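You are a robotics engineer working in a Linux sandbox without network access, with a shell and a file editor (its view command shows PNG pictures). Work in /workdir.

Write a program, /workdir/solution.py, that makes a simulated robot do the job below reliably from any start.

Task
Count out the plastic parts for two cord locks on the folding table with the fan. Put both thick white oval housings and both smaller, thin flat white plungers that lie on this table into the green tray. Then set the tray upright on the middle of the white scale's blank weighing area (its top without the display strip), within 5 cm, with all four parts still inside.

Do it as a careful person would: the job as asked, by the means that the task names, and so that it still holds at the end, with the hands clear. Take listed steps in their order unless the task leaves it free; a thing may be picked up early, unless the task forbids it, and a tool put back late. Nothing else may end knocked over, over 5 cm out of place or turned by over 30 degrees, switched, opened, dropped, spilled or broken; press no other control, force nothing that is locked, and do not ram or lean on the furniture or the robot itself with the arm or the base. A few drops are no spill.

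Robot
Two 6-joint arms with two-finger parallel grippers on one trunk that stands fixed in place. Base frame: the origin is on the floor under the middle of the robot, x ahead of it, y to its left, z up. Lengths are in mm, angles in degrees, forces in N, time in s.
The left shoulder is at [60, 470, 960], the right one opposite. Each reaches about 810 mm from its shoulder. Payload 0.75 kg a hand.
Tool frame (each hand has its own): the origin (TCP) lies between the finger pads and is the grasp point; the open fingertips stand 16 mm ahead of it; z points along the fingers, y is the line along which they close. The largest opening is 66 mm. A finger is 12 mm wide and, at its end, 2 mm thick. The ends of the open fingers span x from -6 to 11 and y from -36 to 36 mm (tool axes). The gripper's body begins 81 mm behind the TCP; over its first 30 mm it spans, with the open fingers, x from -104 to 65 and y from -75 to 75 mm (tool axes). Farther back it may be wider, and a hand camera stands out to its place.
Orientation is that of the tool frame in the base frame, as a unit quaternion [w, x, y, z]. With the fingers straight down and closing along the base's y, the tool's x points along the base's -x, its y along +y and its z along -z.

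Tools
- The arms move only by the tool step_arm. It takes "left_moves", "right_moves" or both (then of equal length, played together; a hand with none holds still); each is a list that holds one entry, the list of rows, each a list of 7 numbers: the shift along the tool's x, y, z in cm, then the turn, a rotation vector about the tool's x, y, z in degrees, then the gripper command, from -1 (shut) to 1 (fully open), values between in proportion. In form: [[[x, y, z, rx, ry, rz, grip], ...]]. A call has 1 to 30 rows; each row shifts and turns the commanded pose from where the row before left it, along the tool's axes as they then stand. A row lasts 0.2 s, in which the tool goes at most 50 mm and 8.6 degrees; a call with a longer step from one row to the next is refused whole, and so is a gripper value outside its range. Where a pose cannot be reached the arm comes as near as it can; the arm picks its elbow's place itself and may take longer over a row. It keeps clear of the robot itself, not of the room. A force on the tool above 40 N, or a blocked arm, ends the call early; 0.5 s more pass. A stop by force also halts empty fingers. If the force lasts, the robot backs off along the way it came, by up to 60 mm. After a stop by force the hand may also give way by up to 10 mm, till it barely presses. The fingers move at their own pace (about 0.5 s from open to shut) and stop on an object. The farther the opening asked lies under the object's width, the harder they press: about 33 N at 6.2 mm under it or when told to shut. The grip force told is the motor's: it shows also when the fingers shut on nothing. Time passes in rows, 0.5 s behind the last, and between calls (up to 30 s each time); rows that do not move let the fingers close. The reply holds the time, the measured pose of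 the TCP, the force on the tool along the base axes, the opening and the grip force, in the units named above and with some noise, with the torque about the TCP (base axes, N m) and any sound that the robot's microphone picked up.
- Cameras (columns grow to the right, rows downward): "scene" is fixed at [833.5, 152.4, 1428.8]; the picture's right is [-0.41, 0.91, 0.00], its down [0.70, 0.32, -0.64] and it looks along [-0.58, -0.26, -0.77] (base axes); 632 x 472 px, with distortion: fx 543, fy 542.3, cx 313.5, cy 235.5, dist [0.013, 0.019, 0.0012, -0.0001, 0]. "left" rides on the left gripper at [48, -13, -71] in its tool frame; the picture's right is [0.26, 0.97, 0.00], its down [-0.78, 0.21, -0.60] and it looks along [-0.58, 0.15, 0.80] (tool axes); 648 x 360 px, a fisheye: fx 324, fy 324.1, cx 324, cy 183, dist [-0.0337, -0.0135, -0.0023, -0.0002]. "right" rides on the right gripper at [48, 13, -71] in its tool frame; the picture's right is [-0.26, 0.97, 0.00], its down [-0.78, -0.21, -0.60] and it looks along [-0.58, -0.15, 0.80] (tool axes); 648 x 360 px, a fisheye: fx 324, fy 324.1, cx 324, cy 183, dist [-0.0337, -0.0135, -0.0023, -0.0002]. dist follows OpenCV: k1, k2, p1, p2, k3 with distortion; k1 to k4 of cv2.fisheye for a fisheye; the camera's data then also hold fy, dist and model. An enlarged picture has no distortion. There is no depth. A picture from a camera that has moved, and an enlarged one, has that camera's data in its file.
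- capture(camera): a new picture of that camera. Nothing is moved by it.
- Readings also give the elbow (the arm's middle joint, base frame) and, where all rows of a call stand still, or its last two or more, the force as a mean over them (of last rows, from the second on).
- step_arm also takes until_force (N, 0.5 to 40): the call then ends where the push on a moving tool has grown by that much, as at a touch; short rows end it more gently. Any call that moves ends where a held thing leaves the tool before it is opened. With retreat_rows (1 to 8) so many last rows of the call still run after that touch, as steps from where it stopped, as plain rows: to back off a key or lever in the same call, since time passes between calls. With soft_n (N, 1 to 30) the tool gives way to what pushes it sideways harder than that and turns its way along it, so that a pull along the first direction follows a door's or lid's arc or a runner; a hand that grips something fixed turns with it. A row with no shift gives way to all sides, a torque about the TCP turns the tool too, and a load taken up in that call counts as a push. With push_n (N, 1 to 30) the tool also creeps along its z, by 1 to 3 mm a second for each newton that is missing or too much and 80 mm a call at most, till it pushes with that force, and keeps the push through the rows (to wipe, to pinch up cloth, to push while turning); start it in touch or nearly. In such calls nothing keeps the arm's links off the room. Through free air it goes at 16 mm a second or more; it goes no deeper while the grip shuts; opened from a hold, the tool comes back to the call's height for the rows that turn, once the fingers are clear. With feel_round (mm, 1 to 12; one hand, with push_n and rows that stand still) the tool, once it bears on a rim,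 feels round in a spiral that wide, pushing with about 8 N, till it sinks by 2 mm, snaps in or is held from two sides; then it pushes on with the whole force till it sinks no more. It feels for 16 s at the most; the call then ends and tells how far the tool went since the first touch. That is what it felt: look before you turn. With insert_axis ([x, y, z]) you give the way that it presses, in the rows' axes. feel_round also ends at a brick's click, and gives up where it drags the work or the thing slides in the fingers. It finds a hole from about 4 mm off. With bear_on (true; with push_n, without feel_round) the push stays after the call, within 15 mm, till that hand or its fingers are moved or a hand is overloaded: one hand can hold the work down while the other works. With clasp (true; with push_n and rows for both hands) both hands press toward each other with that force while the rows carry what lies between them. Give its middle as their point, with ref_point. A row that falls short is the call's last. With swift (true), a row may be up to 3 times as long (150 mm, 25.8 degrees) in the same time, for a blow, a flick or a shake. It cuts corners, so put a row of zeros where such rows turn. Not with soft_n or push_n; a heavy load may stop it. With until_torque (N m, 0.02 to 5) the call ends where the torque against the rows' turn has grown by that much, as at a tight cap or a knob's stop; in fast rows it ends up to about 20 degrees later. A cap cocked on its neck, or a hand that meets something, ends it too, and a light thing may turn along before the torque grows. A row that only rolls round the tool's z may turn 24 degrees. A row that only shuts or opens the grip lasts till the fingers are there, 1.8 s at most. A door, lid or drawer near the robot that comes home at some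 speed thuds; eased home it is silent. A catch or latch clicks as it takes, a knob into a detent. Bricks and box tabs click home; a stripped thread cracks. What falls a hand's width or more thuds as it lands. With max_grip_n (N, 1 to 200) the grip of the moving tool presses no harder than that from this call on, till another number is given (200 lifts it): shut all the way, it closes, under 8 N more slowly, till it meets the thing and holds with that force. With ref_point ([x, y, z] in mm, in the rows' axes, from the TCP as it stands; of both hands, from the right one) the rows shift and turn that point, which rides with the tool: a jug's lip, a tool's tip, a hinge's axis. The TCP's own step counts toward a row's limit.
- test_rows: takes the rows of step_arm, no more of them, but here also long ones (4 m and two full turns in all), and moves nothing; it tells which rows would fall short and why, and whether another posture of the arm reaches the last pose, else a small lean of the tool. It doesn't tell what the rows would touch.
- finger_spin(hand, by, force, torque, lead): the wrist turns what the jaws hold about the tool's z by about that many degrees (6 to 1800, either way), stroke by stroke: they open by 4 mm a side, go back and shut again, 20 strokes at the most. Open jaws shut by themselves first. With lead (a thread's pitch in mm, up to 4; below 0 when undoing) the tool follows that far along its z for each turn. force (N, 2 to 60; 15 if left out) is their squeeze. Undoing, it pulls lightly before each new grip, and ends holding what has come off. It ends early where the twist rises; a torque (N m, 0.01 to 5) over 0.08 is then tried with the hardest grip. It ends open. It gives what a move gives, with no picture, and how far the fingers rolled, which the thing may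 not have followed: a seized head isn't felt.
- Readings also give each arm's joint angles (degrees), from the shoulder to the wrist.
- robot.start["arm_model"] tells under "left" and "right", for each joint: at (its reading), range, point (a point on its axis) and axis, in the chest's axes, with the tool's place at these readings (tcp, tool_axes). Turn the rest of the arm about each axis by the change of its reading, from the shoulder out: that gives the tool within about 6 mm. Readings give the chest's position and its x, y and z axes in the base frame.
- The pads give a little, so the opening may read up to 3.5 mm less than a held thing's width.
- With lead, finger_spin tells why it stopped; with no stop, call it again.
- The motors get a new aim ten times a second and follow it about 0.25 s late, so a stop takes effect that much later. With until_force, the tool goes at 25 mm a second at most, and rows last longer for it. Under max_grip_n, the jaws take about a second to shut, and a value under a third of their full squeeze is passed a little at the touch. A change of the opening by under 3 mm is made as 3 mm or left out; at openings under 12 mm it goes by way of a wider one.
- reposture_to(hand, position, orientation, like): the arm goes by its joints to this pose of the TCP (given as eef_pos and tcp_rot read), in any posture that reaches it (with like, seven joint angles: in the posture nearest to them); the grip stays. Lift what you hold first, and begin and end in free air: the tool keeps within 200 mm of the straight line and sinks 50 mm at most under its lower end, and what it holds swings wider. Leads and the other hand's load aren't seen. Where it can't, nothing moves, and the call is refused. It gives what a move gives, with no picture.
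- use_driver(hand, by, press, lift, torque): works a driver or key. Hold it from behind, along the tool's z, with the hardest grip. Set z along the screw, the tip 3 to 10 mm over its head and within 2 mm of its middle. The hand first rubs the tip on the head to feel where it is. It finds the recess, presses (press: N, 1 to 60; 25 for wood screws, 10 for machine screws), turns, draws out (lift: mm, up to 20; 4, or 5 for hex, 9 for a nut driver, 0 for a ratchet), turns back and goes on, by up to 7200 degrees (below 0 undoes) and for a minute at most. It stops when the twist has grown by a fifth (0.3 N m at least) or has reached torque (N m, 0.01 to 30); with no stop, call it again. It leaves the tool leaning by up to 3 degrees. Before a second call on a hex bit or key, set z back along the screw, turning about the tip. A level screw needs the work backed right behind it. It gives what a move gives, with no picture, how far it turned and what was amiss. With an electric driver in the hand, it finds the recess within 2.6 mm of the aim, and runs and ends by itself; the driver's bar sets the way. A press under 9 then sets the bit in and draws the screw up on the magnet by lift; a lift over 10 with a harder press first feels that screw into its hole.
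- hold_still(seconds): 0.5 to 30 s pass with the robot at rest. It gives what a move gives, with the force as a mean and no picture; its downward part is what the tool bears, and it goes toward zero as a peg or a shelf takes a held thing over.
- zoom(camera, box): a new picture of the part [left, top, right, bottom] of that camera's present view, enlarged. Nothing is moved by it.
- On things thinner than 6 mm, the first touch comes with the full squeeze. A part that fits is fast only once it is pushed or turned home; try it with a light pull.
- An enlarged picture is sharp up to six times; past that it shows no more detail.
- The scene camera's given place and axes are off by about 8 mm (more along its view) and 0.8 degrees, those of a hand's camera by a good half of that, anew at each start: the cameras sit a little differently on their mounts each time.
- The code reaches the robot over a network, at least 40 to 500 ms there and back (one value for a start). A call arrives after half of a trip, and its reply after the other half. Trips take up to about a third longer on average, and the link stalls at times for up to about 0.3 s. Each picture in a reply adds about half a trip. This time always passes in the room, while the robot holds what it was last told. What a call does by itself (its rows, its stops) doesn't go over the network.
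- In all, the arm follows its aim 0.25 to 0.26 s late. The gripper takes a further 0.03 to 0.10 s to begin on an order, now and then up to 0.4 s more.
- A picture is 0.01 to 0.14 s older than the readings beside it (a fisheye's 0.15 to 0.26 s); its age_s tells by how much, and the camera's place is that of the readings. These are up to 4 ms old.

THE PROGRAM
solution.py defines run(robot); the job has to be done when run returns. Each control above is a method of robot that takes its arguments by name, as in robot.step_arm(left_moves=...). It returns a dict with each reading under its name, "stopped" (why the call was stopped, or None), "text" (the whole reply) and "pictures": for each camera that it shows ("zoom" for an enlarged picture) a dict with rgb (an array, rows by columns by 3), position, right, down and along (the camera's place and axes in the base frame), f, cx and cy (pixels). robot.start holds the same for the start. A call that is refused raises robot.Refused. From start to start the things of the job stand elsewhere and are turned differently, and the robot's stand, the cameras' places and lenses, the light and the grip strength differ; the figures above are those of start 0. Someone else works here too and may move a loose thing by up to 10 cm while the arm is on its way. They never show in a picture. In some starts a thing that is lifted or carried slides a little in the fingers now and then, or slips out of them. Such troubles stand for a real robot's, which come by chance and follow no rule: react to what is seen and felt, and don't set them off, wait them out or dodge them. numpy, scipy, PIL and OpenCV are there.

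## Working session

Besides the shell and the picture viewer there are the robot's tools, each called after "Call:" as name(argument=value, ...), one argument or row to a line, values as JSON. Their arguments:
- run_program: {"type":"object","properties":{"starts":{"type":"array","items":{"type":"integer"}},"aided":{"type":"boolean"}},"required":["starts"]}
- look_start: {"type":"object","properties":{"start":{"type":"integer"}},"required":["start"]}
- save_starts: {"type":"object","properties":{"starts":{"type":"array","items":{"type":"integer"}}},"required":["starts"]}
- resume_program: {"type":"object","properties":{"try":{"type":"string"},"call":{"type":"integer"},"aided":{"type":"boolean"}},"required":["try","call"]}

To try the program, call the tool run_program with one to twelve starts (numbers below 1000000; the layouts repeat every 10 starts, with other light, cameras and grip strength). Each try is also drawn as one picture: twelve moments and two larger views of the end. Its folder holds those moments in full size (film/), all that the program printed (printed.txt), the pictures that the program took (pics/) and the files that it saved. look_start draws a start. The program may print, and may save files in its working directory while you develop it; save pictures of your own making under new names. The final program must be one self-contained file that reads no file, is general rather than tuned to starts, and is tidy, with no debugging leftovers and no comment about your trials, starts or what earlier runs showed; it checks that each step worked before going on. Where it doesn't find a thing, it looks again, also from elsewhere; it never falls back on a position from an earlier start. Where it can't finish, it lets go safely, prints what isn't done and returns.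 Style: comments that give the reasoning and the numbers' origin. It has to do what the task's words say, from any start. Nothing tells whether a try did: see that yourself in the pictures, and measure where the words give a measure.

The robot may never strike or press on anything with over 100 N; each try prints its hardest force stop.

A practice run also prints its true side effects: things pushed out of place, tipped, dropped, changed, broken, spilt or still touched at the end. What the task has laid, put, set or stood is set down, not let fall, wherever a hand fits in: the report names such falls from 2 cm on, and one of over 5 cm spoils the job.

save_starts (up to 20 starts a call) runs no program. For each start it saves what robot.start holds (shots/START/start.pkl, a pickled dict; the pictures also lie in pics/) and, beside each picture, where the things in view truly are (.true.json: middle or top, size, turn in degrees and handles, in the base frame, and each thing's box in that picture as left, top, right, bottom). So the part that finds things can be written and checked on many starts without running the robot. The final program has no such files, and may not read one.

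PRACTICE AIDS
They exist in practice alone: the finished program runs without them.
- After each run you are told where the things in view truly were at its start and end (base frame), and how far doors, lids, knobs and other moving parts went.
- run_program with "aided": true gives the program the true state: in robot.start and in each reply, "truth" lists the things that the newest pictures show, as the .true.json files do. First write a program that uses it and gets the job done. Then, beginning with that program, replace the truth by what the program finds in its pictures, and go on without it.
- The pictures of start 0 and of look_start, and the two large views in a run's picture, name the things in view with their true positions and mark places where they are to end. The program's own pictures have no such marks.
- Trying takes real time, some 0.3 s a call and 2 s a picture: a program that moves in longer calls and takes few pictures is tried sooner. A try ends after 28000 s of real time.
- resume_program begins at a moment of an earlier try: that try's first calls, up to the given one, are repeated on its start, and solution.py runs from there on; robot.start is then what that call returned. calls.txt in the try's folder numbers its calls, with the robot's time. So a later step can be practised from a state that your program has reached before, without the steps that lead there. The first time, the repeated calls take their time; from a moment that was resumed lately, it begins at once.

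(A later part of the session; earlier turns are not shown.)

```bash
cd /workdir; sed -n 961,1474p solution.py
```

```text
            # The four spots halfway to the corners come first, as they leave most room for the next part.
            crowding = (margin_cost(-self.tray.beside(point) - TRAY_WALL, 22, 32) + 3 * spot.count(0)
                        + sum(50 * ramp(p.beside(point), 26, 0) ** 2 for p in self.contents))
            for way in self.ways_down(grasp, point):
                yield replace(way, cost=way.cost + crowding)

    def stops(self, thing, spare=40):
        """Free places where one arm can leave the thing for the other, the easiest for both first."""
        room_needed = thing.shape.length / 2 + spare
        free = self.inland > room_needed
        for other in (self.tray, self.scale, self.fan, *self.nearby):
            if other and other is not thing:
                free &= other.beside(self.places) > room_needed
        places = self.places[::5, ::5][free[::5, ::5]]
        reach = np.hypot(places[:, 0], np.abs(places[:, 1]) + SHOULDER_Y)
        return [replace(thing, xy=xy, base=TABLE_Z) for xy in places[np.argsort(reach)]
                if norm(xy - thing.xy) > 30][:30]

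    def tray_grasps(self, arm, goal):
        """Holds on the tray's wall with which the arm can both lift it and set it down as `goal`."""
        for hold in itertools.product((0, 90, 180, 270), (0, -15, 15, -30, 30), (1, -1), (0, -12, 12, -22, 22, 32)):
            wall, offset, _, lean = hold
            # The middle of a long wall gives the tray's weight the shortest lever. A hold near a corner or
            # with a steep lean is a last resort, which gains some 25 mm of reach.
            cost = 3 * (wall % 180 == 0) + abs(offset) / 5 + 35 * (abs(offset) > 15 or lean > 22)
            start, end = wall_pose(self.tray, *hold), wall_pose(goal, *hold)
            cost += (max(self.cost(arm, start, WALL_OPENING, [self.tray, *self.contents]),
                         self.cost(arm, wall_look(arm, start), OPEN, self.contents))
                     + self.cost(arm, end, WALL_OPENING, [self.tray, self.scale, *self.contents]))
            # The two arms' cameras may disagree by 25 mm, so that much reach is kept in hand.
            cost += margin_cost(MAX_STRETCH - max(arm.stretch(start), arm.stretch(end)), 15, 40)
            yield Choice(cost + self.doubt(start), arm, start, goal, hold=hold)


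# --------------------------------------------------------------------------------------- the job

ROUNDS = 24        # six do the job when nothing goes wrong
SURE = 0.25        # the outline score from which a thing counts as seen
MOVED = 130.0      # how far off a thing is sought: the 100 mm that someone may move it, and a camera's error
REACH = 720.0      # along the table from under a shoulder: the stretched arm, the leaning hand, a camera's error
TOLERANCE = 30.0   # of the 50 mm that the task allows; the rest is left for the error of looking


def likeliest(*things):
    return max((thing for thing in things if thing and thing.score > SURE), key=lambda t: t.score, default=None)


class Watch:
    """Follows the tray or the scale with cameras that stand still, for a hand whose own view is blocked.

    Only changes are taken from them, so their errors of place cancel.
    """

    def __init__(self, cameras, thing):
        views = {camera: camera.look() for camera in cameras}
        sightings = {camera: find_outline(view, thing, MOVED) for camera, view in views.items()}
        # Two cameras place a thing up to 50 mm apart. Farther off, a faint sighting is of something else.
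        self.sightings = [(camera, views[camera], seen) for camera, seen in sightings.items()
                          if seen.score > SURE and norm(seen.xy - thing.xy) < 55]
        if not self.sightings and max(seen.score for seen in sightings.values()) > 2 * SURE:
            raise Setback(f"the {thing.shape.name} has been moved")

    def follow(self, thing):
        """The thing as it has been moved since the last call, or None if no move shows."""
        for camera, old_view, before in sorted(self.sightings, key=lambda sighting: -sighting[2].score):
            view = camera.look()
            # A half hidden outline can be placed 50 mm wrong, so the pictures themselves have to show a move.
            # Shadows in the table's glare change less than this strip of 10 mm.
            if traded_area(old_view, view, before) < 10 * thing.shape.length:
                continue
            after = find_outline(view, before, MOVED)
            if after.score > max(SURE, 0.5 * before.score):
                def moved(old):
                    return replace(old, xy=old.xy + after.xy - before.xy, yaw=old.yaw + after.yaw - before.yaw)

                self.sightings = [(each, each.look(), moved(seen)) for each, _, seen in self.sightings]
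                return moved(thing)
        return None


class Job:
    def __init__(self, robot):
        self.arms = [Arm(robot, "left"), Arm(robot, "right")]
        self.scene = SceneCamera(robot)
        self.room = Room()
        self.lost = True          # whether the whole table has to be looked over
        self.shapes = LYING       # how a part may look
        self.delivered = 0        # parts that the fingers have brought in over the tray's floor
        self.all_in_at = None     # the count in the tray at which the table was found bare
        self.handovers = 0        # how often the tray was set down on the way
        self.tray_last = False    # whether it was set down after the last part went in, as the task's order asks
        self.visits = []          # which arm went where for a part
        self.false_leads = []     # where it then saw none

    # ---- getting about

    def other(self, arm):
        return self.arms[arm is self.arms[0]]

    def clear_height(self, arm):
        """Over the tray's rim. A held part passes low, so that it falls under 5 cm if it slips."""
        rim = self.room.tray.top if self.room.tray else TABLE_Z + TRAY.height
        return rim + (10 if arm.holding else 15)

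    def travel(self, arm, goal):
        if norm(goal.p - arm.pose.p) > 8 or goal.angle_to(arm.pose) > 4:
            arm.rise_to(self.clear_height(arm))
            arm.move(*self.room.route(arm, goal))

    def rest(self, arm, watched):
        self.travel(arm, rest_pose(arm, watched))

    def watch(self, thing, working_arm):
        self.rest(self.other(working_arm), thing.xy)
        return Watch([self.other(working_arm), self.scene], thing)

    def follow_tray(self, watch):
        """Note a move of the tray, and tell whether there was one."""
        moved = watch.follow(self.room.tray)
        if moved:
            self.room.move_tray(moved)
        return bool(moved)

    def best_look(self, point, distance, purpose=None):
        return cheapest((look for arm in self.arms for look in self.room.looks(arm, point, distance)), purpose)

    def take_up(self, look, point):
        """Only one hand is over the table at a time."""
        self.rest(self.other(look.arm), point[:2])
        self.travel(look.arm, look.pose)
        return look.arm

    def let_go(self):
        """Set down what a hand still holds, and take the open fingers up and clear."""
        for arm in self.arms:
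            if arm.holding:
                arm.lower_to_touch(np.append(arm.tip[:2], TABLE_Z))
                arm.grip(arm.width + 20)
            arm.rise_to(self.clear_height(arm) + 8, pace=12)
            if arm.opening < OPEN:
                arm.grip(OPEN, max_grip_n=FULL_GRIP)
            arm.forget_table()

    # ---- looking

    def survey(self):
        """Find the tray, the scale and what stands in the way, from high above all of them."""
        room = self.room
        views = [arm.look() for arm in self.arms]
        for arm, y in itertools.product(self.arms, (380, 60)):
            self.rest(arm, [480, np.copysign(y, arm.shoulder[1])])
            views.append(arm.look())
        views.append(self.scene.look())

        def find(view, shape, turning=90, apart_from=None):
            return find_outline(view, Thing(shape, FIELD_MIDDLE), FIELD_HALF, turning, apart_from)

        tray = likeliest(*(find(view, TRAY) for view in views))
        scale = likeliest(*(face_scale(view, find(view, SCALE)) for view in views))
        if room.scale and not scale:
            # The tray may have come to hide the button. The scale then faces about as it did.
            scale = likeliest(*(find_outline(view, room.scale, MOVED) for view in views))
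        if not (tray and scale):
            raise Setback("the tray or the scale is not to be seen")
        room.scale = scale
        room.tray = replace(tray, base=room.support(tray.xy))
        room.fan = likeliest(room.fan, *(find(view, FAN, 0, scale) for view in views))
        room.inland = find_table(views, room.places)
        open_table = np.all([room.inland > 0] + [t.beside(room.places) > 45 for t in (tray, scale, room.fan) if t], 0)
        room.posts = find_posts(views[:-1], room.places, open_table)
        self.lost = False

    def inspect(self, thing, distance):
        """Look down on the tray or the scale; a second time if it turns out to stand elsewhere."""
        for _ in range(2):
            arm = self.take_up(self.best_look(thing.foot, distance, f"look at the {thing.shape.name}"), thing.foot)
            view = arm.look()
            expected, thing = thing, self.find_again(view, thing)
            # Within 20 mm of the aim, the fingers hide none of the tray's floor.
            if norm(thing.xy - expected.xy) < 20:
                break
        return arm, view, thing

    def find_again(self, view, thing):
        seen = likeliest(find_outline(view, thing, MOVED))
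        if not seen:
            self.lost = True
            raise Setback(f"the {thing.shape.name} is not where it was")
        return seen

    def look_into_tray(self):
        room = self.room
        # From 260 mm the picture holds the whole tray, from 340 mm the scale under it too.
        arm, view, tray = self.inspect(room.tray, 340 if room.tray.base > TABLE_Z else 260)
        if max(tray.base, room.support(tray.xy)) > TABLE_Z:
            # If the tray only lies on its edge, too little of the scale may be in the picture.
            room.scale = likeliest(find_outline(view, room.scale, MOVED)) or room.scale
            tray = find_outline(view, replace(tray, base=room.support(tray.xy)), 20, 15)
        # Until the hand's tilt is fitted, the tray's short side may look the longer one.
        fits = [arm.fit(view, replace(tray, yaw=tray.yaw + quarter)) for quarter in (0, 90)]
        fitted, motion = max(fits, key=lambda fit: fit[0].score if fit[0] else 0)
        room.tray = tray = fitted or tray
        # Whether the tray is in its place is judged from this one view of both, so the camera's error cancels.
        if room.scale.beside(tray.xy) < -TOLERANCE:
            room.scale = self.find_again(view.moved_by(motion), room.scale)
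        close = arm.zoom(view.moved_by(motion).box_round(tray.foot, 85)).moved_by(motion)
        room.contents = [part for part in find_parts(close, self.shapes, tray.xy, 72, tray.base + TRAY_FLOOR)
                         if tray.beside(part.xy) < -TRAY_WALL]

    def viewpoints(self):
        """The cameras as they stand; then the hands all round the tray, and all over the table."""
        yield from (self.scene, *self.arms)
        places = [self.room.tray.xy + 110 * toward(angle) for angle in (0, 120, 240)]
        for place in places + list(itertools.product((300, 490), (-380, -180, 120, 350))):
            point = np.append(place, TABLE_Z)
            look = self.best_look(point, 330)
            if look:
                yield self.take_up(look, point)

    def search(self):
        """A part that still lies on the table, or None."""
        for camera in self.viewpoints():
            view = camera.look()
            places = [place for place in find_specks(view)
                      if min(norm(place - arm.shoulder[:2]) for arm in self.arms) < REACH
                      and sum(norm(place - lead) < 20 for lead in self.false_leads) < 2]
            for place in places[:4]:
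                box = view.box_round(np.append(place, TABLE_Z), 40)
                for part in find_parts(camera.zoom(box), self.shapes, place, 15) if box else []:
                    return part
        self.all_in_at = len(self.room.contents)
        self.false_leads = []
        return None

    # ---- the parts

    def fetch(self, part):
        room = self.room

        def effort(arm):
            """The part's place is still rough, so a margin that seems broken does not rule an arm out yet."""
            grasp = min(room.part_grasps(arm, part), key=lambda c: c.cost)
            return 2 * grasp.cost + min(FORBIDDEN, *(c.cost for c in room.part_places(grasp)))

        # An arm that has been here before has failed, so the other gets its turn if it is not much worse.
        # After three failures within a hand's width of the tray, the tray is set aside to make room.
        failed = [arm for arm, xy in self.visits if norm(xy - part.xy) < 12]
        if len(failed) >= 3 and room.tray.beside(part.xy) < 60:
            self.visits, room.nearby = [], [part]
            self.carry_tray(aside=True)
            return
        arm = min(self.arms, key=lambda arm: effort(arm) + 25 * failed.count(arm))
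        self.visits.append((arm, part.xy))
        watch = self.watch(room.tray, arm)
        grasp = self.choose_grasp(arm, part, watch)
        room.tried.append(grasp.pose)
        self.pick(grasp)
        self.tray_last = False
        try:
            self.lay_in_tray(grasp, watch)
        finally:
            self.delivered += bool(room.tray.beside(arm.tip) < -TRAY_WALL)

    def choose_grasp(self, arm, part, watch):
        """Look at the part and its neighbours from 100 mm above, and choose the grasp by that one view."""
        room = self.room
        self.false_leads.append(part.xy)   # until the part is seen there
        self.travel(arm, cheapest(room.looks(arm, part.foot, 210), "look at the part").pose)
        view = arm.look()
        self.follow_tray(watch)
        if room.tray.beside(part.xy) < 60:
            fitted, motion = arm.fit(view, find_outline(view, room.tray, 30, 7.5))
            room.move_tray(fitted or room.tray)
            view = view.moved_by(motion)
        if room.scale.beside(part.xy) < 60:
            room.scale = likeliest(find_outline(view, room.scale, 25, 7.5)) or room.scale
        room.nearby = [p for p in find_parts(view, self.shapes, part.xy, 60) if room.tray.beside(p.xy) > -TRAY_FLANGE]
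        if not room.nearby:
            room.tried.append(arm.pose)
            raise Setback("no part lies where one was seen")
        self.false_leads.pop()
        # A leaning finger needs the part 9 mm out from the rim. If it lies nearer, the light tray gives way.
        away = (room.tray.xy - part.xy) / norm(room.tray.xy - part.xy)
        lacking = 9 - max(room.tray.beside(p.xy) for p in room.nearby)
        room.move_tray(replace(room.tray, xy=room.tray.xy + max(lacking, 0) * away))
        skews = (0, -10, 10, -22, 22, -36, 36)
        return cheapest((c for p in room.nearby for c in room.part_grasps(arm, p, skews)), "grasp the part")

    def pick(self, grasp):
        arm, part, R = grasp.arm, grasp.thing, grasp.pose.R
        # Leaning, a finger stands on one corner, and the patch that meets a flat part lies toward that corner.
        pinch = TIP - 6 * R[2, 0] * X
        shapes = LYING if part.shape in LYING else [ON_EDGE]

        def look_again(doubt):
            seen = [p for p in find_parts(arm.look(), shapes, part.xy, doubt + 8, least=0.55)
                    if norm(p.xy - part.xy) < doubt and abs(wrap(p.yaw - part.yaw, 180)) < 20]
            if not seen:
                raise Setback("the part no longer lies as it did")
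            return replace(part, xy=min(seen, key=lambda p: norm(p.xy - part.xy) + 8 * (p.shape is not part.shape)).xy)

        arm.opening = grasp.span + FINGER_PLAY
        self.travel(arm, grasp.pose.shifted(-60 * R[:, 2]))
        # An error of the camera's angle counts only with the part's distance from the fingertips, so each
        # look from nearer cuts it down. At 14 mm the fingertips still pass over a lying housing.
        for doubt, next_stop in ((26, -34 * R[:, 2]), (14, 14 * Z)):
            part = look_again(doubt)
            arm.move(Pose.putting(pinch, part.foot + next_stop, R), pace=12)
        part = look_again(14)
        for tries_left in (2, 1, 0):
            aim = Pose.putting(pinch, part.foot, R)
            arm.move(aim.shifted(11 * Z), pace=8, settle=0)
            arm.lower_to_touch(aim.of(TIP))
            # The camera looks slantwise, so only the felt height fixes the part's place. The pads have to
            # meet it within 3.5 mm of its middle, as its straight flanks are 10 mm long or less.
            arm.feel_table()
            part = look_again(16)
            if abs((part.foot - arm.pose.of(pinch))[:2] @ R[:2, 0]) < 3.5 or not tries_left:
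                break
            arm.rise_to(TABLE_Z + 12, pace=8)
        arm.grip(0, max_grip_n=PART_GRIP)
        # The pads give up to 3.5 mm, and the plunger's pin adds 2 mm to its width.
        if not part.shape.width - 4 < arm.width < grasp.span + 3:
            raise Setback(f"the fingers closed to {arm.width:.0f} mm, which is not the {part.shape.name}")

    def lay_in_tray(self, grasp, watch):
        """Or, if this arm cannot reach into the tray, on the table for the other arm."""
        room, arm = self.room, grasp.arm
        room.nearby.remove(grasp.thing)
        hang = arm.tip[2] - TABLE_Z   # from the fingertips to the part's underside, which is still on the table

        def tray_gives_way():
            """Looked for from 30 mm off: half a part's length and the error of the tray's place."""
            return room.tray.beside(arm.tip) < 30 and self.follow_tray(watch)

        # A part that has slid down in the fingers may itself push the tray, so further tries go higher.
        for height in self.clear_height(arm) + hang + np.array([0, 6, 10, 12, 14]):
            arm.rise_to(height, pace=16)
            arm.forget_table()
            self.follow_tray(watch)
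            inside = cheapest(room.part_places(grasp))
            place = (inside or cheapest((replace(way, cost=way.cost + rank)
                                         for rank, stop in enumerate(room.stops(grasp.thing))
                                         for way in room.ways_down(grasp, stop.foot)), "pass the part on")).pose
            # Where the hand leans otherwise than in the grasp, one end of the part dips.
            dip = grasp.thing.shape.length / 2 * abs(np.sin(np.radians(lean_of(place.R) - lean_of(grasp.pose.R))))
            above = (height + dip - place.of(TIP)[2]) * Z
            aim, spot = place.of(TIP)[:2], room.tray.own(place.of(TIP))
            if not arm.steer(*room.route(arm, place.shifted(above)), alarm=tray_gives_way):
                continue
            if inside:
                # As much of the rim as shows beside the shut fingers mends the error of looks from farther off.
                room.move_tray(arm.fit(arm.look(), room.tray)[0] or room.tray)
                place = place.shifted(np.append(room.tray.at(spot) - aim, 0))
                arm.move(place.shifted(above), pace=10, settle=0)
            # A part that hangs askew reaches up to 12 mm below the fingertips.
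            if arm.ease_to(place.shifted(12 * Z), Z):
                break
            room.tried.append(place)
        else:
            raise Setback("the way down into the tray is not clear")
        arm.lower_to_touch(place.of(TIP))
        arm.grip(arm.width + 10)

    # ---- the tray

    def choose_tray_move(self, aside):
        """Onto the scale if one arm can well do that; else to a place on the table from which the other can."""
        room = self.room

        def best_move(goal):
            return cheapest(c for arm in self.arms for c in room.tray_grasps(arm, goal))

        direct = None if aside else best_move(replace(room.tray, xy=room.scale.at(BLANK_MIDDLE), base=room.scale.top))
        # A second grasp is worth it to avoid about two margins that are only just kept.
        if not direct or direct.cost > 20 * (1 + self.handovers):
            # If a roomy place has not helped, a tighter one is tried; the tray's corners need 12 mm.
            stops = room.stops(room.tray, spare=max(40 - 12 * self.handovers, 16))
            relay = next(filter(None, map(best_move, stops)), None)
            if relay and not (direct and direct.cost < relay.cost + 10):
                self.handovers += 1
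                return relay
        if not direct:
            raise Setback("there is no safe way to carry the tray")
        return direct

    def grasp_tray(self, arm, hold):
        """Two looks in the grasp's own attitude: at the whole tray, then at the wall from 15 mm above it."""
        room = self.room

        def before_wall(back):
            pose = wall_pose(room.tray, *hold)
            return pose.shifted(-back * pose.R[:, 2])

        def look_from(pose, doubt, turning):
            self.travel(arm, pose)
            view = arm.look()
            seen, _ = arm.fit(view, find_outline(view, room.tray, doubt, turning))
            # The hold was chosen for the old place, and its margins don't cover a much different one.
            if not seen or norm(seen.xy - room.tray.xy) > 45:
                raise Setback("the tray no longer stands as it did")
            room.move_tray(seen)

        look_from(wall_look(arm, before_wall(0)), 36, 15)
        look_from(before_wall(WALL_DEPTH + 15), 12, 0)
        arm.opening = WALL_OPENING
        arm.move(before_wall(WALL_DEPTH + 10), pace=10, settle=2)
        if not arm.ease_to(before_wall(0), -arm.pose.R[:, 2]):
            raise Setback("the fingers do not get past the tray's rim")
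        arm.grip(0, max_grip_n=TRAY_GRIP)
        if not arm.holding or arm.width > 6:
            raise Setback(f"the fingers closed to {arm.width:.0f} mm on the tray's thin wall")

    def carry_tray(self, aside=False):
        room = self.room
        arm, view, scale = self.inspect(room.scale, 340)
        room.scale = arm.fit(view, scale)[0] or scale
        choice = self.choose_tray_move(aside)
        arm, goal, hold = choice.arm, choice.thing, choice.hold
        watch = self.watch(room.scale, arm)
        room.tried.append(choice.pose)
        if goal.base > TABLE_Z:
            # The arm's error goes with its attitude, so the scale is placed in the one that will carry the tray.
            look = Pose.putting(arm.sight(260), room.scale.foot, choice.pose.R)
            if room.cost(arm, look, OPEN) < FORBIDDEN:
                self.travel(arm, look)
                room.scale = watch.follow(room.scale) or room.scale
                room.scale = arm.fit(arm.look(), room.scale)[0] or room.scale
        self.grasp_tray(arm, hold)
        off_aim = arm.pose.p - wall_pose(room.tray, *hold).p

        def holding(tray):
            return wall_pose(tray, *hold).shifted(off_aim)

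        # 23 mm above the scale leave room for droop and sag, and are still under 5 cm above the table.
        lifted = replace(room.tray, base=room.scale.top + 23)
        arm.rise_to(holding(lifted).of(TIP)[2], pace=8)
        room.scale = watch.follow(room.scale) or room.scale
        for _ in range(4):
            xy = room.scale.at(BLANK_MIDDLE) if goal.base > TABLE_Z else goal.xy
            try:
                arm.steer(holding(replace(lifted, xy=xy)))
            except Setback:
                # A tray that has slipped is to be sought where the hand has got to.
                xy = lifted.xy + (arm.pose.p - holding(lifted).p)[:2]
                room.move_tray(replace(lifted, xy=xy, base=room.support(xy)))
                raise
            moved = watch.follow(room.scale)
            if not moved:
                break
            room.scale = moved
        room.move_tray(replace(lifted, xy=xy, base=goal.base))
        arm.move(holding(room.tray).shifted(10 * Z), pace=6, settle=0)
        arm.lower_to_touch(holding(room.tray).of(TIP))
        # In two steps, so that the tray settles while the fingers still steady it.
        for opening in (14, 28):
            arm.grip(opening)
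        self.tray_last = True
        arm.move(arm.pose.shifted(-(WALL_DEPTH + 25) * arm.pose.R[:, 2]), pace=10, settle=0)

    # ---- the whole

    def missing(self):
        seen = Counter(HOUSING if part.shape is ON_EDGE else part.shape for part in self.room.contents)
        return Counter(WANTED) - seen

    def tray_in_place(self):
        return not self.lost and norm(self.room.tray.xy - self.room.scale.at(BLANK_MIDDLE)) < TOLERANCE

    def next_step(self):
        """Do the next thing that is missing. True once all is done and the hands are clear."""
        self.let_go()
        self.room.nearby = []
        if self.lost:
            self.survey()
        self.look_into_tray()
        # Sight and touch should both count four. If only one does, a bare table has to bear it out.
        counted = [not self.missing(), self.delivered >= sum(WANTED.values())]
        if not (all(counted) or any(counted) and self.all_in_at == len(self.room.contents)):
            part = self.search()
            if part:
                self.fetch(part)
            elif not any(counted):
                raise Setback("a part is nowhere to be seen")
        elif not (self.tray_last and self.tray_in_place()):
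            self.carry_tray()
        else:
            for arm in self.arms:
                self.rest(arm, self.room.tray.xy)
            return True
        return False


def run(robot):
    job = Job(robot)
    for _ in range(ROUNDS):
        try:
            if job.next_step():
                print("Done: the four parts were put into the tray, and it stands on the scale.")
                for shape, number in job.missing().items():
                    print(f"Not confirmed: {number} {shape.name}(s) cannot be made out in the tray.")
                return
        except (Setback, robot.Refused) as setback:
            print("Setback:", setback)
            # The parts lie flat at first, but one that slips or is knocked may land on its edge.
            job.shapes = (*LYING, ON_EDGE)
    try:
        job.let_go()
    except (Setback, robot.Refused) as setback:
        print("A hand could not get clear:", setback)
    for shape, number in job.missing().items():
        print(f"Not done: {number} {shape.name}(s) not seen in the tray.")
    if not job.tray_in_place():
        print("Not done: the tray is not on the middle of the scale's weighing area.")
```

Call:
run_program(
  starts=[500,501,502,503,504,505,506,507,508,509],
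  aided=false,
)

```text
start 500: the program ran to its end; ended at 425 s after 344 calls; force stops 0; side effects: none; picture: runs/038_start500/film.png
truly, at the start (base frame, mm): cord lock housing middle [292.0, 39.0, 704.0], turned 64.0 degrees; pass tray top [441.0, -23.0, 704.0], turned -3.0 degrees; cord lock plunger middle [380.0, -124.0, 702.0], turned 107.0 degrees; cord lock housing middle [434.0, -146.0, 704.0], turned -153.0 degrees; cord lock plunger middle [336.0, 1.0, 702.0], turned -138.0 degrees; green parts tray middle [441.0, -23.0, 717.0], turned -3.0 degrees; kitchen scale pan top [488.0, 190.0, 718.0], turned -90.0 degrees; kitchen scale tare button middle [384.0, 135.0, 719.0], slid to -0.0 (shut 0.0, open 2.0); desk fan vanes middle [696.0, -206.0, 965.0], turned to -0.0 degrees (shut 0.0, open 180.0); desk fan middle [689.0, -165.0, 899.0], turned 10.0 degrees; kitchen scale middle [470.0, 190.0, 709.0], turned -90.0 degrees; beaker of tea middle [400.0, -450.0, 753.0], turned -90.0 degrees; folding table middle [550.0, -201.0, 350.0], turned -84.0 degrees; desk fan speed dial middle [701.0, -234.0, 747.0], turned to 0.0 degrees (shut 0.0, open 120.0); spray bottle trigger middle [406.0, -564.0, 925.0], turned to -0.0 degrees (shut 0.0, open 20.0)
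truly, at the end (base frame, mm): cord lock housing middle [459.0, 166.0, 726.0], turned 78.0 degrees; pass tray top [489.0, 177.0, 722.0], turned -4.0 degrees; cord lock plunger middle [489.0, 192.0, 724.0], turned 169.0 degrees; cord lock housing middle [515.0, 191.0, 726.0], turned -132.0 degrees; cord lock plunger middle [491.0, 170.0, 724.0], turned -170.0 degrees; green parts tray middle [489.0, 177.0, 735.0], turned -4.0 degrees; kitchen scale pan top [488.0, 190.0, 718.0], turned -90.0 degrees; beaker of tea middle [400.0, -450.0, 753.0], turned -90.0 degrees; kitchen scale tare button middle [384.0, 135.0, 719.0], slid to -0.0 (shut 0.0, open 2.0); kitchen scale middle [470.0, 190.0, 709.0], turned -90.0 degrees; desk fan vanes middle [696.0, -206.0, 965.0], turned to 0.0 degrees (shut 0.0, open 180.0); folding table middle [550.0, -201.0, 350.0], turned -84.0 degrees
truly, parts that move: kitchen scale tare button slides from 0 (shut) to 2 (open) mm: -0 at the start, -0 to -0 on the way, -0 at the end; desk fan vanes turns from 0 (shut) to 180 (open) degrees: -0 at the start, -0 to -0 on the way, 0 at the end; desk fan speed dial turns from 0 (shut) to 120 (open) degrees: 0 at the start, 0 to 0 on the way, 0 at the end; spray bottle trigger turns from 0 (shut) to 20 (open) degrees: -0 at the start, -0 to -0 on the way, -0 at the end
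Done: the four parts were put into the tray, and it stands on the scale.

start 501: the program ran to its end; ended at 382 s after 355 calls; force stops 0; side effects: none; picture: runs/038_start501/film.png
truly, at the start (base frame, mm): cord lock housing middle [269.0, 103.0, 704.0], turned -44.0 degrees; pass tray top [401.0, -37.0, 704.0], turned -2.0 degrees; cord lock plunger middle [354.0, -262.0, 702.0], turned 69.0 degrees; cord lock housing middle [366.0, -358.0, 704.0], turned 97.0 degrees; cord lock plunger middle [329.0, -210.0, 702.0], turned 76.0 degrees; green parts tray middle [401.0, -37.0, 717.0], turned -2.0 degrees; kitchen scale pan top [488.0, 140.0, 718.0], turned -90.0 degrees; beaker of tea middle [400.0, -500.0, 753.0], turned -90.0 degrees; kitchen scale tare button middle [384.0, 85.0, 719.0], slid to -0.0 (shut 0.0, open 2.0); spray bottle trigger middle [406.0, -614.0, 925.0], turned to -0.0 degrees (shut 0.0, open 20.0); desk fan vanes middle [696.0, -256.0, 965.0], turned to -0.0 degrees (shut 0.0, open 180.0); kitchen scale middle [470.0, 140.0, 709.0], turned -90.0 degrees; desk fan middle [689.0, -215.0, 899.0], turned 10.0 degrees; spray bottle middle [410.0, -650.0, 835.0], turned -84.0 degrees; desk fan speed dial middle [701.0, -284.0, 747.0], turned to 0.0 degrees (shut 0.0, open 120.0); folding table middle [549.0, -251.0, 350.0], turned -84.0 degrees
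truly, at the end (base frame, mm): cord lock housing middle [526.0, 127.0, 726.0], turned -56.0 degrees; pass tray top [496.0, 145.0, 722.0], turned -3.0 degrees; cord lock plunger middle [525.0, 157.0, 724.0], turned 140.0 degrees; cord lock housing middle [495.0, 131.0, 726.0], turned 83.0 degrees; cord lock plunger middle [467.0, 144.0, 724.0], turned 117.0 degrees; green parts tray middle [496.0, 145.0, 735.0], turned -3.0 degrees; kitchen scale pan top [488.0, 140.0, 718.0], turned -90.0 degrees; beaker of tea middle [400.0, -500.0, 753.0], turned -90.0 degrees; kitchen scale tare button middle [384.0, 85.0, 719.0], slid to -0.0 (shut 0.0, open 2.0); kitchen scale middle [470.0, 140.0, 709.0], turned -90.0 degrees; spray bottle middle [410.0, -650.0, 835.0], turned -84.0 degrees; desk fan vanes middle [696.0, -256.0, 965.0], turned to 0.0 degrees (shut 0.0, open 180.0); folding table middle [549.0, -251.0, 350.0], turned -84.0 degrees
truly, parts that move: kitchen scale tare button slides from 0 (shut) to 2 (open) mm: -0 at the start, -0 to -0 on the way, -0 at the end; spray bottle trigger turns from 0 (shut) to 20 (open) degrees: -0 at the start, -0 to -0 on the way, -0 at the end; desk fan vanes turns from 0 (shut) to 180 (open) degrees: -0 at the start, -0 to -0 on the way, 0 at the end; desk fan speed dial turns from 0 (shut) to 120 (open) degrees: 0 at the start, 0 to 0 on the way, 0 at the end
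Done: the four parts were put into the tray, and it stands on the scale.

start 502: the program ran to its end; ended at 501 s after 390 calls; force stops 0; side effects: none; picture: runs/038_start502/film.png
truly, at the start (base frame, mm): cord lock housing middle [276.0, -88.0, 704.0], turned -84.0 degrees; pass tray top [463.0, -114.0, 704.0], turned -85.0 degrees; cord lock plunger middle [378.0, -62.0, 702.0], turned 173.0 degrees; cord lock housing middle [344.0, -206.0, 704.0], turned -66.0 degrees; cord lock plunger middle [357.0, -161.0, 702.0], turned 165.0 degrees; green parts tray middle [463.0, -114.0, 717.0], turned -85.0 degrees; kitchen scale pan top [488.0, 140.0, 718.0], turned -90.0 degrees; desk fan vanes middle [696.0, -256.0, 965.0], turned to -0.0 degrees (shut 0.0, open 180.0); kitchen scale tare button middle [384.0, 85.0, 719.0], slid to -0.0 (shut 0.0, open 2.0); desk fan middle [689.0, -215.0, 899.0], turned 10.0 degrees; beaker of tea middle [400.0, -500.0, 753.0], turned -90.0 degrees; kitchen scale middle [470.0, 140.0, 709.0], turned -90.0 degrees; desk fan speed dial middle [701.0, -284.0, 747.0], turned to 0.0 degrees (shut 0.0, open 120.0); folding table middle [549.0, -251.0, 350.0], turned -84.0 degrees; spray bottle middle [410.0, -650.0, 835.0], turned -84.0 degrees; dish cloth middle [671.0, -541.0, 701.0], its own corners [[505.0, -394.0, 701.0], [524.0, -696.0, 702.0], [827.0, -683.0, 701.0], [808.0, -381.0, 703.0]], 100% lying open
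truly, at the end (base frame, mm): cord lock housing middle [489.0, 100.0, 726.0], turned -38.0 degrees; pass tray top [491.0, 121.0, 722.0], turned -86.0 degrees; cord lock plunger middle [499.0, 149.0, 724.0], turned -141.0 degrees; cord lock housing middle [467.0, 150.0, 726.0], turned -172.0 degrees; cord lock plunger middle [498.0, 126.0, 724.0], turned 128.0 degrees; green parts tray middle [491.0, 121.0, 735.0], turned -86.0 degrees; kitchen scale pan top [488.0, 140.0, 718.0], turned -90.0 degrees; beaker of tea middle [400.0, -500.0, 753.0], turned -90.0 degrees; kitchen scale tare button middle [384.0, 85.0, 719.0], slid to -0.0 (shut 0.0, open 2.0); kitchen scale middle [470.0, 140.0, 709.0], turned -90.0 degrees; spray bottle middle [410.0, -650.0, 835.0], turned -84.0 degrees; desk fan vanes middle [696.0, -256.0, 965.0], turned to 0.0 degrees (shut 0.0, open 180.0); folding table middle [549.0, -251.0, 350.0], turned -84.0 degrees
truly, parts that move: desk fan vanes turns from 0 (shut) to 180 (open) degrees: -0 at the start, -0 to -0 on the way, 0 at the end; kitchen scale tare button slides from 0 (shut) to 2 (open) mm: -0 at the start, -0 to -0 on the way, -0 at the end; desk fan speed dial turns from 0 (shut) to 120 (open) degrees: 0 at the start, 0 to 0 on the way, 0 at the end; spray bottle trigger turns from 0 (shut) to 20 (open) degrees: -0 at the start, -0 to -0 on the way, -0 at the end
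Done: the four parts were put into the tray, and it stands on the scale.

start 503: the program ran to its end; ended at 500 s after 369 calls; force stops 0; side effects: none; picture: runs/038_start503/film.png
truly, at the start (base frame, mm): cord lock housing middle [325.0, 29.0, 704.0], turned -1.0 degrees; pass tray top [442.0, 2.0, 704.0], turned 179.0 degrees; cord lock plunger middle [387.0, -212.0, 702.0], turned 133.0 degrees; cord lock housing middle [383.0, -131.0, 704.0], turned 106.0 degrees; cord lock plunger middle [325.0, 12.0, 702.0], turned -179.0 degrees; green parts tray middle [442.0, 2.0, 717.0], turned 179.0 degrees; kitchen scale pan top [488.0, 190.0, 718.0], turned -90.0 degrees; kitchen scale tare button middle [384.0, 135.0, 719.0], slid to -0.0 (shut 0.0, open 2.0); kitchen scale middle [470.0, 190.0, 709.0], turned -90.0 degrees; desk fan vanes middle [696.0, -206.0, 965.0], turned to -0.0 degrees (shut 0.0, open 180.0); desk fan middle [689.0, -165.0, 899.0], turned 10.0 degrees; beaker of tea middle [400.0, -450.0, 753.0], turned -90.0 degrees; folding table middle [549.0, -201.0, 350.0], turned -84.0 degrees; desk fan speed dial middle [701.0, -234.0, 747.0], turned to 0.0 degrees (shut 0.0, open 120.0); spray bottle trigger middle [406.0, -564.0, 925.0], turned to -0.0 degrees (shut 0.0, open 20.0)
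truly, at the end (base frame, mm): cord lock housing middle [515.0, 160.0, 726.0], turned -49.0 degrees; pass tray top [487.0, 174.0, 722.0], turned 179.0 degrees; cord lock plunger middle [459.0, 155.0, 724.0], turned 176.0 degrees; cord lock housing middle [486.0, 186.0, 726.0], turned 56.0 degrees; cord lock plunger middle [513.0, 185.0, 724.0], turned 142.0 degrees; green parts tray middle [487.0, 174.0, 735.0], turned 179.0 degrees; kitchen scale pan top [488.0, 190.0, 718.0], turned -90.0 degrees; beaker of tea middle [400.0, -450.0, 753.0], turned -90.0 degrees; kitchen scale tare button middle [384.0, 135.0, 719.0], slid to -0.0 (shut 0.0, open 2.0); kitchen scale middle [470.0, 190.0, 709.0], turned -90.0 degrees; desk fan vanes middle [696.0, -206.0, 965.0], turned to 0.0 degrees (shut 0.0, open 180.0); folding table middle [549.0, -201.0, 350.0], turned -84.0 degrees
truly, parts that move: kitchen scale tare button slides from 0 (shut) to 2 (open) mm: -0 at the start, -0 to -0 on the way, -0 at the end; desk fan vanes turns from 0 (shut) to 180 (open) degrees: -0 at the start, -0 to -0 on the way, 0 at the end; desk fan speed dial turns from 0 (shut) to 120 (open) degrees: 0 at the start, 0 to 0 on the way, 0 at the end; spray bottle trigger turns from 0 (shut) to 20 (open) degrees: -0 at the start, -0 to -0 on the way, -0 at the end
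Done: the four parts were put into the tray, and it stands on the scale.

start 504: the program ran to its end; ended at 359 s after 339 calls; force stops 0; side effects: none; picture: runs/038_start504/film.png
truly, at the start (base frame, mm): cord lock housing middle [266.0, 125.0, 704.0], turned 155.0 degrees; pass tray top [407.0, -51.0, 704.0], turned 84.0 degrees; cord lock plunger middle [383.0, -186.0, 702.0], turned 166.0 degrees; cord lock housing middle [312.0, -162.0, 704.0], turned -1.0 degrees; cord lock plunger middle [308.0, -49.0, 702.0], turned -58.0 degrees; green parts tray middle [407.0, -51.0, 717.0], turned 84.0 degrees; kitchen scale pan top [438.0, 140.0, 718.0], turned -90.0 degrees; kitchen scale middle [420.0, 140.0, 709.0], turned -90.0 degrees; kitchen scale tare button middle [334.0, 85.0, 719.0], slid to -0.0 (shut 0.0, open 2.0); desk fan vanes middle [646.0, -256.0, 965.0], turned to -0.0 degrees (shut 0.0, open 180.0); desk fan middle [639.0, -215.0, 899.0], turned 10.0 degrees; desk fan speed dial middle [651.0, -284.0, 747.0], turned to 0.0 degrees (shut 0.0, open 120.0); folding table middle [499.0, -251.0, 350.0], turned -84.0 degrees; beaker of tea middle [350.0, -500.0, 753.0], turned -90.0 degrees; spray bottle trigger middle [356.0, -614.0, 925.0], turned to -0.0 degrees (shut 0.0, open 20.0)
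truly, at the end (base frame, mm): cord lock housing middle [466.0, 136.0, 726.0], turned 125.0 degrees; pass tray top [448.0, 140.0, 722.0], turned 84.0 degrees; cord lock plunger middle [450.0, 167.0, 724.0], turned -177.0 degrees; cord lock housing middle [446.0, 114.0, 726.0], turned 79.0 degrees; cord lock plunger middle [431.0, 143.0, 724.0], turned -67.0 degrees; green parts tray middle [448.0, 140.0, 735.0], turned 84.0 degrees; kitchen scale pan top [438.0, 140.0, 718.0], turned -90.0 degrees; beaker of tea middle [350.0, -500.0, 753.0], turned -90.0 degrees; kitchen scale tare button middle [334.0, 85.0, 719.0], slid to -0.0 (shut 0.0, open 2.0); kitchen scale middle [420.0, 140.0, 709.0], turned -90.0 degrees; desk fan vanes middle [646.0, -256.0, 965.0], turned to 0.0 degrees (shut 0.0, open 180.0); folding table middle [499.0, -251.0, 350.0], turned -84.0 degrees; desk fan middle [639.0, -215.0, 899.0], turned 10.0 degrees; desk fan speed dial middle [651.0, -284.0, 747.0], turned to 0.0 degrees (shut 0.0, open 120.0)
truly, parts that move: kitchen scale tare button slides from 0 (shut) to 2 (open) mm: -0 at the start, -0 to -0 on the way, -0 at the end; desk fan vanes turns from 0 (shut) to 180 (open) degrees: -0 at the start, -0 to -0 on the way, 0 at the end; desk fan speed dial turns from 0 (shut) to 120 (open) degrees: 0 at the start, 0 to 0 on the way, 0 at the end; spray bottle trigger turns from 0 (shut) to 20 (open) degrees: -0 at the start, -0 to -0 on the way, -0 at the end
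Done: the four parts were put into the tray, and it stands on the scale.

start 505: the program ran to its end; ended at 557 s after 412 calls; force stops 0; side effects: none; picture: runs/038_start505/film.png
truly, at the start (base frame, mm): cord lock housing middle [301.0, 93.0, 704.0], turned 81.0 degrees; pass tray top [464.0, -31.0, 704.0], turned 86.0 degrees; cord lock plunger middle [358.0, -184.0, 702.0], turned -86.0 degrees; cord lock housing middle [453.0, -153.0, 704.0], turned -128.0 degrees; cord lock plunger middle [387.0, -53.0, 702.0], turned 59.0 degrees; green parts tray middle [464.0, -31.0, 717.0], turned 86.0 degrees; kitchen scale pan top [488.0, 190.0, 718.0], turned -90.0 degrees; kitchen scale tare button middle [384.0, 135.0, 719.0], slid to -0.0 (shut 0.0, open 2.0); kitchen scale middle [470.0, 190.0, 709.0], turned -90.0 degrees; desk fan vanes middle [696.0, -206.0, 965.0], turned to -0.0 degrees (shut 0.0, open 180.0); beaker of tea middle [400.0, -450.0, 753.0], turned -90.0 degrees; desk fan middle [689.0, -165.0, 899.0], turned 10.0 degrees; spray bottle trigger middle [406.0, -564.0, 925.0], turned to -0.0 degrees (shut 0.0, open 20.0); folding table middle [549.0, -201.0, 350.0], turned -84.0 degrees; desk fan speed dial middle [701.0, -234.0, 747.0], turned to 0.0 degrees (shut 0.0, open 120.0); spray bottle middle [410.0, -600.0, 835.0], turned -84.0 degrees
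truly, at the end (base frame, mm): cord lock housing middle [487.0, 216.0, 726.0], turned 81.0 degrees; pass tray top [502.0, 190.0, 722.0], turned 87.0 degrees; cord lock plunger middle [517.0, 214.0, 724.0], turned -44.0 degrees; cord lock housing middle [517.0, 188.0, 726.0], turned -135.0 degrees; cord lock plunger middle [505.0, 162.0, 724.0], turned 166.0 degrees; green parts tray middle [502.0, 190.0, 735.0], turned 87.0 degrees; kitchen scale pan top [488.0, 190.0, 718.0], turned -90.0 degrees; beaker of tea middle [400.0, -450.0, 753.0], turned -90.0 degrees; kitchen scale tare button middle [384.0, 135.0, 719.0], slid to -0.0 (shut 0.0, open 2.0); kitchen scale middle [470.0, 190.0, 709.0], turned -90.0 degrees; desk fan vanes middle [696.0, -206.0, 965.0], turned to 0.0 degrees (shut 0.0, open 180.0); folding table middle [549.0, -201.0, 350.0], turned -84.0 degrees
truly, parts that move: kitchen scale tare button slides from 0 (shut) to 2 (open) mm: -0 at the start, -0 to -0 on the way, -0 at the end; desk fan vanes turns from 0 (shut) to 180 (open) degrees: -0 at the start, -0 to -0 on the way, 0 at the end; spray bottle trigger turns from 0 (shut) to 20 (open) degrees: -0 at the start, -0 to -0 on the way, -0 at the end; desk fan speed dial turns from 0 (shut) to 120 (open) degrees: 0 at the start, 0 to 0 on the way, 0 at the end
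Setback: stopped in row 3 (left hand): the held thing left the tool; the commanded pose is now the measured one
Done: the four parts were put into the tray, and it stands on the scale.

start 506: the program ran to its end; ended at 329 s after 347 calls; force stops 0; side effects: none; picture: runs/038_start506/film.png
truly, at the start (base frame, mm): cord lock housing middle [391.0, 27.0, 704.0], turned 169.0 degrees; pass tray top [500.0, -29.0, 704.0], turned -105.0 degrees; cord lock plunger middle [434.0, -169.0, 702.0], turned -17.0 degrees; cord lock housing middle [392.0, -279.0, 704.0], turned 36.0 degrees; cord lock plunger middle [383.0, -59.0, 702.0], turned 16.0 degrees; green parts tray middle [500.0, -29.0, 717.0], turned -105.0 degrees; kitchen scale pan top [538.0, 190.0, 718.0], turned -90.0 degrees; kitchen scale tare button middle [434.0, 135.0, 719.0], slid to -0.0 (shut 0.0, open 2.0); kitchen scale middle [520.0, 190.0, 709.0], turned -90.0 degrees; beaker of tea middle [450.0, -450.0, 753.0], turned -90.0 degrees; desk fan vanes middle [746.0, -206.0, 965.0], turned to -0.0 degrees (shut 0.0, open 180.0); desk fan middle [739.0, -165.0, 899.0], turned 10.0 degrees
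truly, at the end (base frame, mm): cord lock housing middle [524.0, 161.0, 726.0], turned 159.0 degrees; pass tray top [534.0, 189.0, 722.0], turned -107.0 degrees; cord lock plunger middle [515.0, 196.0, 724.0], turned -80.0 degrees; cord lock housing middle [544.0, 187.0, 726.0], turned 43.0 degrees; cord lock plunger middle [543.0, 227.0, 724.0], turned -16.0 degrees; green parts tray middle [534.0, 189.0, 735.0], turned -107.0 degrees; kitchen scale pan top [538.0, 190.0, 718.0], turned -90.0 degrees; beaker of tea middle [450.0, -450.0, 753.0], turned -90.0 degrees; kitchen scale tare button middle [434.0, 135.0, 719.0], slid to -0.0 (shut 0.0, open 2.0); kitchen scale middle [520.0, 190.0, 709.0], turned -90.0 degrees; spray bottle middle [460.0, -600.0, 835.0], turned -84.0 degrees
truly, parts that move: kitchen scale tare button slides from 0 (shut) to 2 (open) mm: -0 at the start, -0 to -0 on the way, -0 at the end; desk fan vanes turns from 0 (shut) to 180 (open) degrees: -0 at the start, -0 to -0 on the way, 0 at the end; spray bottle trigger turns from 0 (shut) to 20 (open) degrees: -0 at the start, -0 to -0 on the way, -0 at the end; desk fan speed dial turns from 0 (shut) to 120 (open) degrees: 0 at the start, 0 to 0 on the way, 0 at the end
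Done: the four parts were put into the tray, and it stands on the scale.

start 507: the program ran to its end; ended at 362 s after 343 calls; force stops 0; side effects: none; picture: runs/038_start507/film.png
truly, at the start (base frame, mm): cord lock housing middle [279.0, -48.0, 704.0], turned 19.0 degrees; pass tray top [376.0, -74.0, 704.0], turned 95.0 degrees; cord lock plunger middle [326.0, -209.0, 702.0], turned 127.0 degrees; cord lock housing middle [432.0, -238.0, 704.0], turned -79.0 degrees; cord lock plunger middle [329.0, 30.0, 702.0], turned -83.0 degrees; green parts tray middle [376.0, -74.0, 717.0], turned 95.0 degrees; kitchen scale pan top [438.0, 190.0, 718.0], turned -90.0 degrees; desk fan vanes middle [646.0, -206.0, 965.0], turned to -0.0 degrees (shut 0.0, open 180.0); desk fan middle [639.0, -165.0, 899.0], turned 10.0 degrees; kitchen scale tare button middle [334.0, 135.0, 719.0], slid to -0.0 (shut 0.0, open 2.0); kitchen scale middle [420.0, 190.0, 709.0], turned -90.0 degrees; desk fan speed dial middle [651.0, -234.0, 747.0], turned to 0.0 degrees (shut 0.0, open 120.0); beaker of tea middle [350.0, -450.0, 753.0], turned -90.0 degrees; spray bottle trigger middle [356.0, -564.0, 925.0], turned to -0.0 degrees (shut 0.0, open 20.0); folding table middle [499.0, -201.0, 350.0], turned -84.0 degrees; dish cloth middle [621.0, -491.0, 701.0], its own corners [[455.0, -344.0, 701.0], [474.0, -646.0, 702.0], [777.0, -633.0, 701.0], [759.0, -331.0, 703.0]], 100% lying open
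truly, at the end (base frame, mm): cord lock housing middle [443.0, 162.0, 726.0], turned 83.0 degrees; pass tray top [438.0, 186.0, 722.0], turned 95.0 degrees; cord lock plunger middle [459.0, 189.0, 724.0], turned 108.0 degrees; cord lock housing middle [423.0, 186.0, 726.0], turned -154.0 degrees; cord lock plunger middle [449.0, 220.0, 724.0], turned -124.0 degrees; green parts tray middle [438.0, 186.0, 735.0], turned 95.0 degrees; kitchen scale pan top [438.0, 190.0, 718.0], turned -90.0 degrees; beaker of tea middle [350.0, -450.0, 753.0], turned -90.0 degrees; spray bottle trigger middle [356.0, -564.0, 925.0], turned to -0.0 degrees (shut 0.0, open 20.0); kitchen scale tare button middle [334.0, 135.0, 719.0], slid to -0.0 (shut 0.0, open 2.0); kitchen scale middle [420.0, 190.0, 709.0], turned -90.0 degrees; spray bottle middle [360.0, -600.0, 835.0], turned -84.0 degrees; desk fan vanes middle [646.0, -206.0, 965.0], turned to 0.0 degrees (shut 0.0, open 180.0); folding table middle [499.0, -201.0, 350.0], turned -84.0 degrees; desk fan middle [639.0, -165.0, 899.0], turned 10.0 degrees; desk fan speed dial middle [651.0, -234.0, 747.0], turned to 0.0 degrees (shut 0.0, open 120.0)
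truly, parts that move: desk fan vanes turns from 0 (shut) to 180 (open) degrees: -0 at the start, -0 to -0 on the way, 0 at the end; kitchen scale tare button slides from 0 (shut) to 2 (open) mm: -0 at the start, -0 to -0 on the way, -0 at the end; desk fan speed dial turns from 0 (shut) to 120 (open) degrees: 0 at the start, 0 to 0 on the way, 0 at the end; spray bottle trigger turns from 0 (shut) to 20 (open) degrees: -0 at the start, -0 to -0 on the way, -0 at the end
Done: the four parts were put into the tray, and it stands on the scale.

start 508: the program ran to its end; ended at 433 s after 388 calls; force stops 0; side effects: none; picture: runs/038_start508/film.png
truly, at the start (base frame, mm): cord lock housing middle [437.0, 114.0, 704.0], turned -158.0 degrees; pass tray top [478.0, -2.0, 704.0], turned -90.0 degrees; cord lock plunger middle [404.0, -185.0, 702.0], turned 65.0 degrees; cord lock housing middle [476.0, -195.0, 704.0], turned 137.0 degrees; cord lock plunger middle [368.0, -30.0, 702.0], turned -102.0 degrees; green parts tray middle [478.0, -2.0, 717.0], turned -90.0 degrees; kitchen scale pan top [538.0, 240.0, 718.0], turned -90.0 degrees; kitchen scale tare button middle [434.0, 185.0, 719.0], slid to -0.0 (shut 0.0, open 2.0); kitchen scale middle [520.0, 240.0, 709.0], turned -90.0 degrees; beaker of tea middle [450.0, -400.0, 753.0], turned -90.0 degrees; spray bottle trigger middle [456.0, -514.0, 925.0], turned to -0.0 degrees (shut 0.0, open 20.0); desk fan vanes middle [746.0, -156.0, 965.0], turned to -0.0 degrees (shut 0.0, open 180.0); folding table middle [600.0, -151.0, 350.0], turned -84.0 degrees; spray bottle middle [460.0, -550.0, 835.0], turned -84.0 degrees; desk fan middle [739.0, -115.0, 899.0], turned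 10.0 degrees; desk fan speed dial middle [751.0, -184.0, 747.0], turned to 0.0 degrees (shut 0.0, open 120.0)
truly, at the end (base frame, mm): cord lock housing middle [528.0, 261.0, 726.0], turned 153.0 degrees; pass tray top [547.0, 235.0, 722.0], turned -94.0 degrees; cord lock plunger middle [558.0, 229.0, 724.0], turned 128.0 degrees; cord lock housing middle [528.0, 214.0, 726.0], turned 79.0 degrees; cord lock plunger middle [555.0, 262.0, 724.0], turned -50.0 degrees; green parts tray middle [547.0, 235.0, 735.0], turned -94.0 degrees; kitchen scale pan top [538.0, 240.0, 718.0], turned -90.0 degrees; beaker of tea middle [450.0, -400.0, 753.0], turned -90.0 degrees; kitchen scale tare button middle [434.0, 185.0, 719.0], slid to -0.0 (shut 0.0, open 2.0); spray bottle middle [460.0, -550.0, 835.0], turned -84.0 degrees; kitchen scale middle [520.0, 240.0, 709.0], turned -90.0 degrees
truly, parts that move: kitchen scale tare button slides from 0 (shut) to 2 (open) mm: -0 at the start, -0 to -0 on the way, -0 at the end; spray bottle trigger turns from 0 (shut) to 20 (open) degrees: -0 at the start, -0 to -0 on the way, -0 at the end; desk fan vanes turns from 0 (shut) to 180 (open) degrees: -0 at the start, -0 to -0 on the way, 0 at the end; desk fan speed dial turns from 0 (shut) to 120 (open) degrees: 0 at the start, 0 to 0 on the way, 0 at the end
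Done: the four parts were put into the tray, and it stands on the scale.

start 509: the program ran to its end; ended at 528 s after 348 calls; force stops 0; side effects: none; picture: runs/038_start509/film.png
truly, at the start (base frame, mm): cord lock housing middle [292.0, 128.0, 704.0], turned 44.0 degrees; pass tray top [432.0, 34.0, 704.0], turned 69.0 degrees; cord lock plunger middle [387.0, -109.0, 702.0], turned 104.0 degrees; cord lock housing middle [509.0, -177.0, 704.0], turned -32.0 degrees; cord lock plunger middle [393.0, 161.0, 702.0], turned -42.0 degrees; green parts tray middle [432.0, 34.0, 717.0], turned 69.0 degrees; kitchen scale pan top [488.0, 290.0, 718.0], turned -90.0 degrees; kitchen scale tare button middle [384.0, 235.0, 719.0], slid to -0.0 (shut 0.0, open 2.0); kitchen scale middle [470.0, 290.0, 709.0], turned -90.0 degrees; beaker of tea middle [400.0, -350.0, 753.0], turned -90.0 degrees; spray bottle trigger middle [406.0, -464.0, 925.0], turned to -0.0 degrees (shut 0.0, open 20.0); desk fan vanes middle [696.0, -106.0, 965.0], turned to -0.0 degrees (shut 0.0, open 180.0); desk fan middle [689.0, -65.0, 899.0], turned 10.0 degrees; folding table middle [550.0, -101.0, 350.0], turned -84.0 degrees; spray bottle middle [410.0, -500.0, 835.0], turned -84.0 degrees; desk fan speed dial middle [701.0, -134.0, 747.0], turned to 0.0 degrees (shut 0.0, open 120.0)
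truly, at the end (base frame, mm): cord lock housing middle [481.0, 293.0, 726.0], turned -18.0 degrees; pass tray top [496.0, 288.0, 722.0], turned 69.0 degrees; cord lock plunger middle [473.0, 270.0, 724.0], turned 180.0 degrees; cord lock housing middle [503.0, 262.0, 726.0], turned 59.0 degrees; cord lock plunger middle [516.0, 307.0, 724.0], turned -106.0 degrees; green parts tray middle [496.0, 288.0, 735.0], turned 69.0 degrees; kitchen scale pan top [488.0, 290.0, 718.0], turned -90.0 degrees; spray bottle trigger middle [406.0, -464.0, 925.0], turned to -0.0 degrees (shut 0.0, open 20.0); beaker of tea middle [400.0, -350.0, 753.0], turned -90.0 degrees; kitchen scale tare button middle [384.0, 235.0, 719.0], slid to -0.0 (shut 0.0, open 2.0); spray bottle middle [410.0, -500.0, 835.0], turned -84.0 degrees; kitchen scale middle [470.0, 290.0, 709.0], turned -90.0 degrees
truly, parts that move: kitchen scale tare button slides from 0 (shut) to 2 (open) mm: -0 at the start, -0 to -0 on the way, -0 at the end; spray bottle trigger turns from 0 (shut) to 20 (open) degrees: -0 at the start, -0 to -0 on the way, -0 at the end; desk fan vanes turns from 0 (shut) to 180 (open) degrees: -0 at the start, -0 to -0 on the way, 0 at the end; desk fan speed dial turns from 0 (shut) to 120 (open) degrees: 0 at the start, 0 to 0 on the way, 0 at the end
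Done: the four parts were put into the tray, and it stands on the scale.
```

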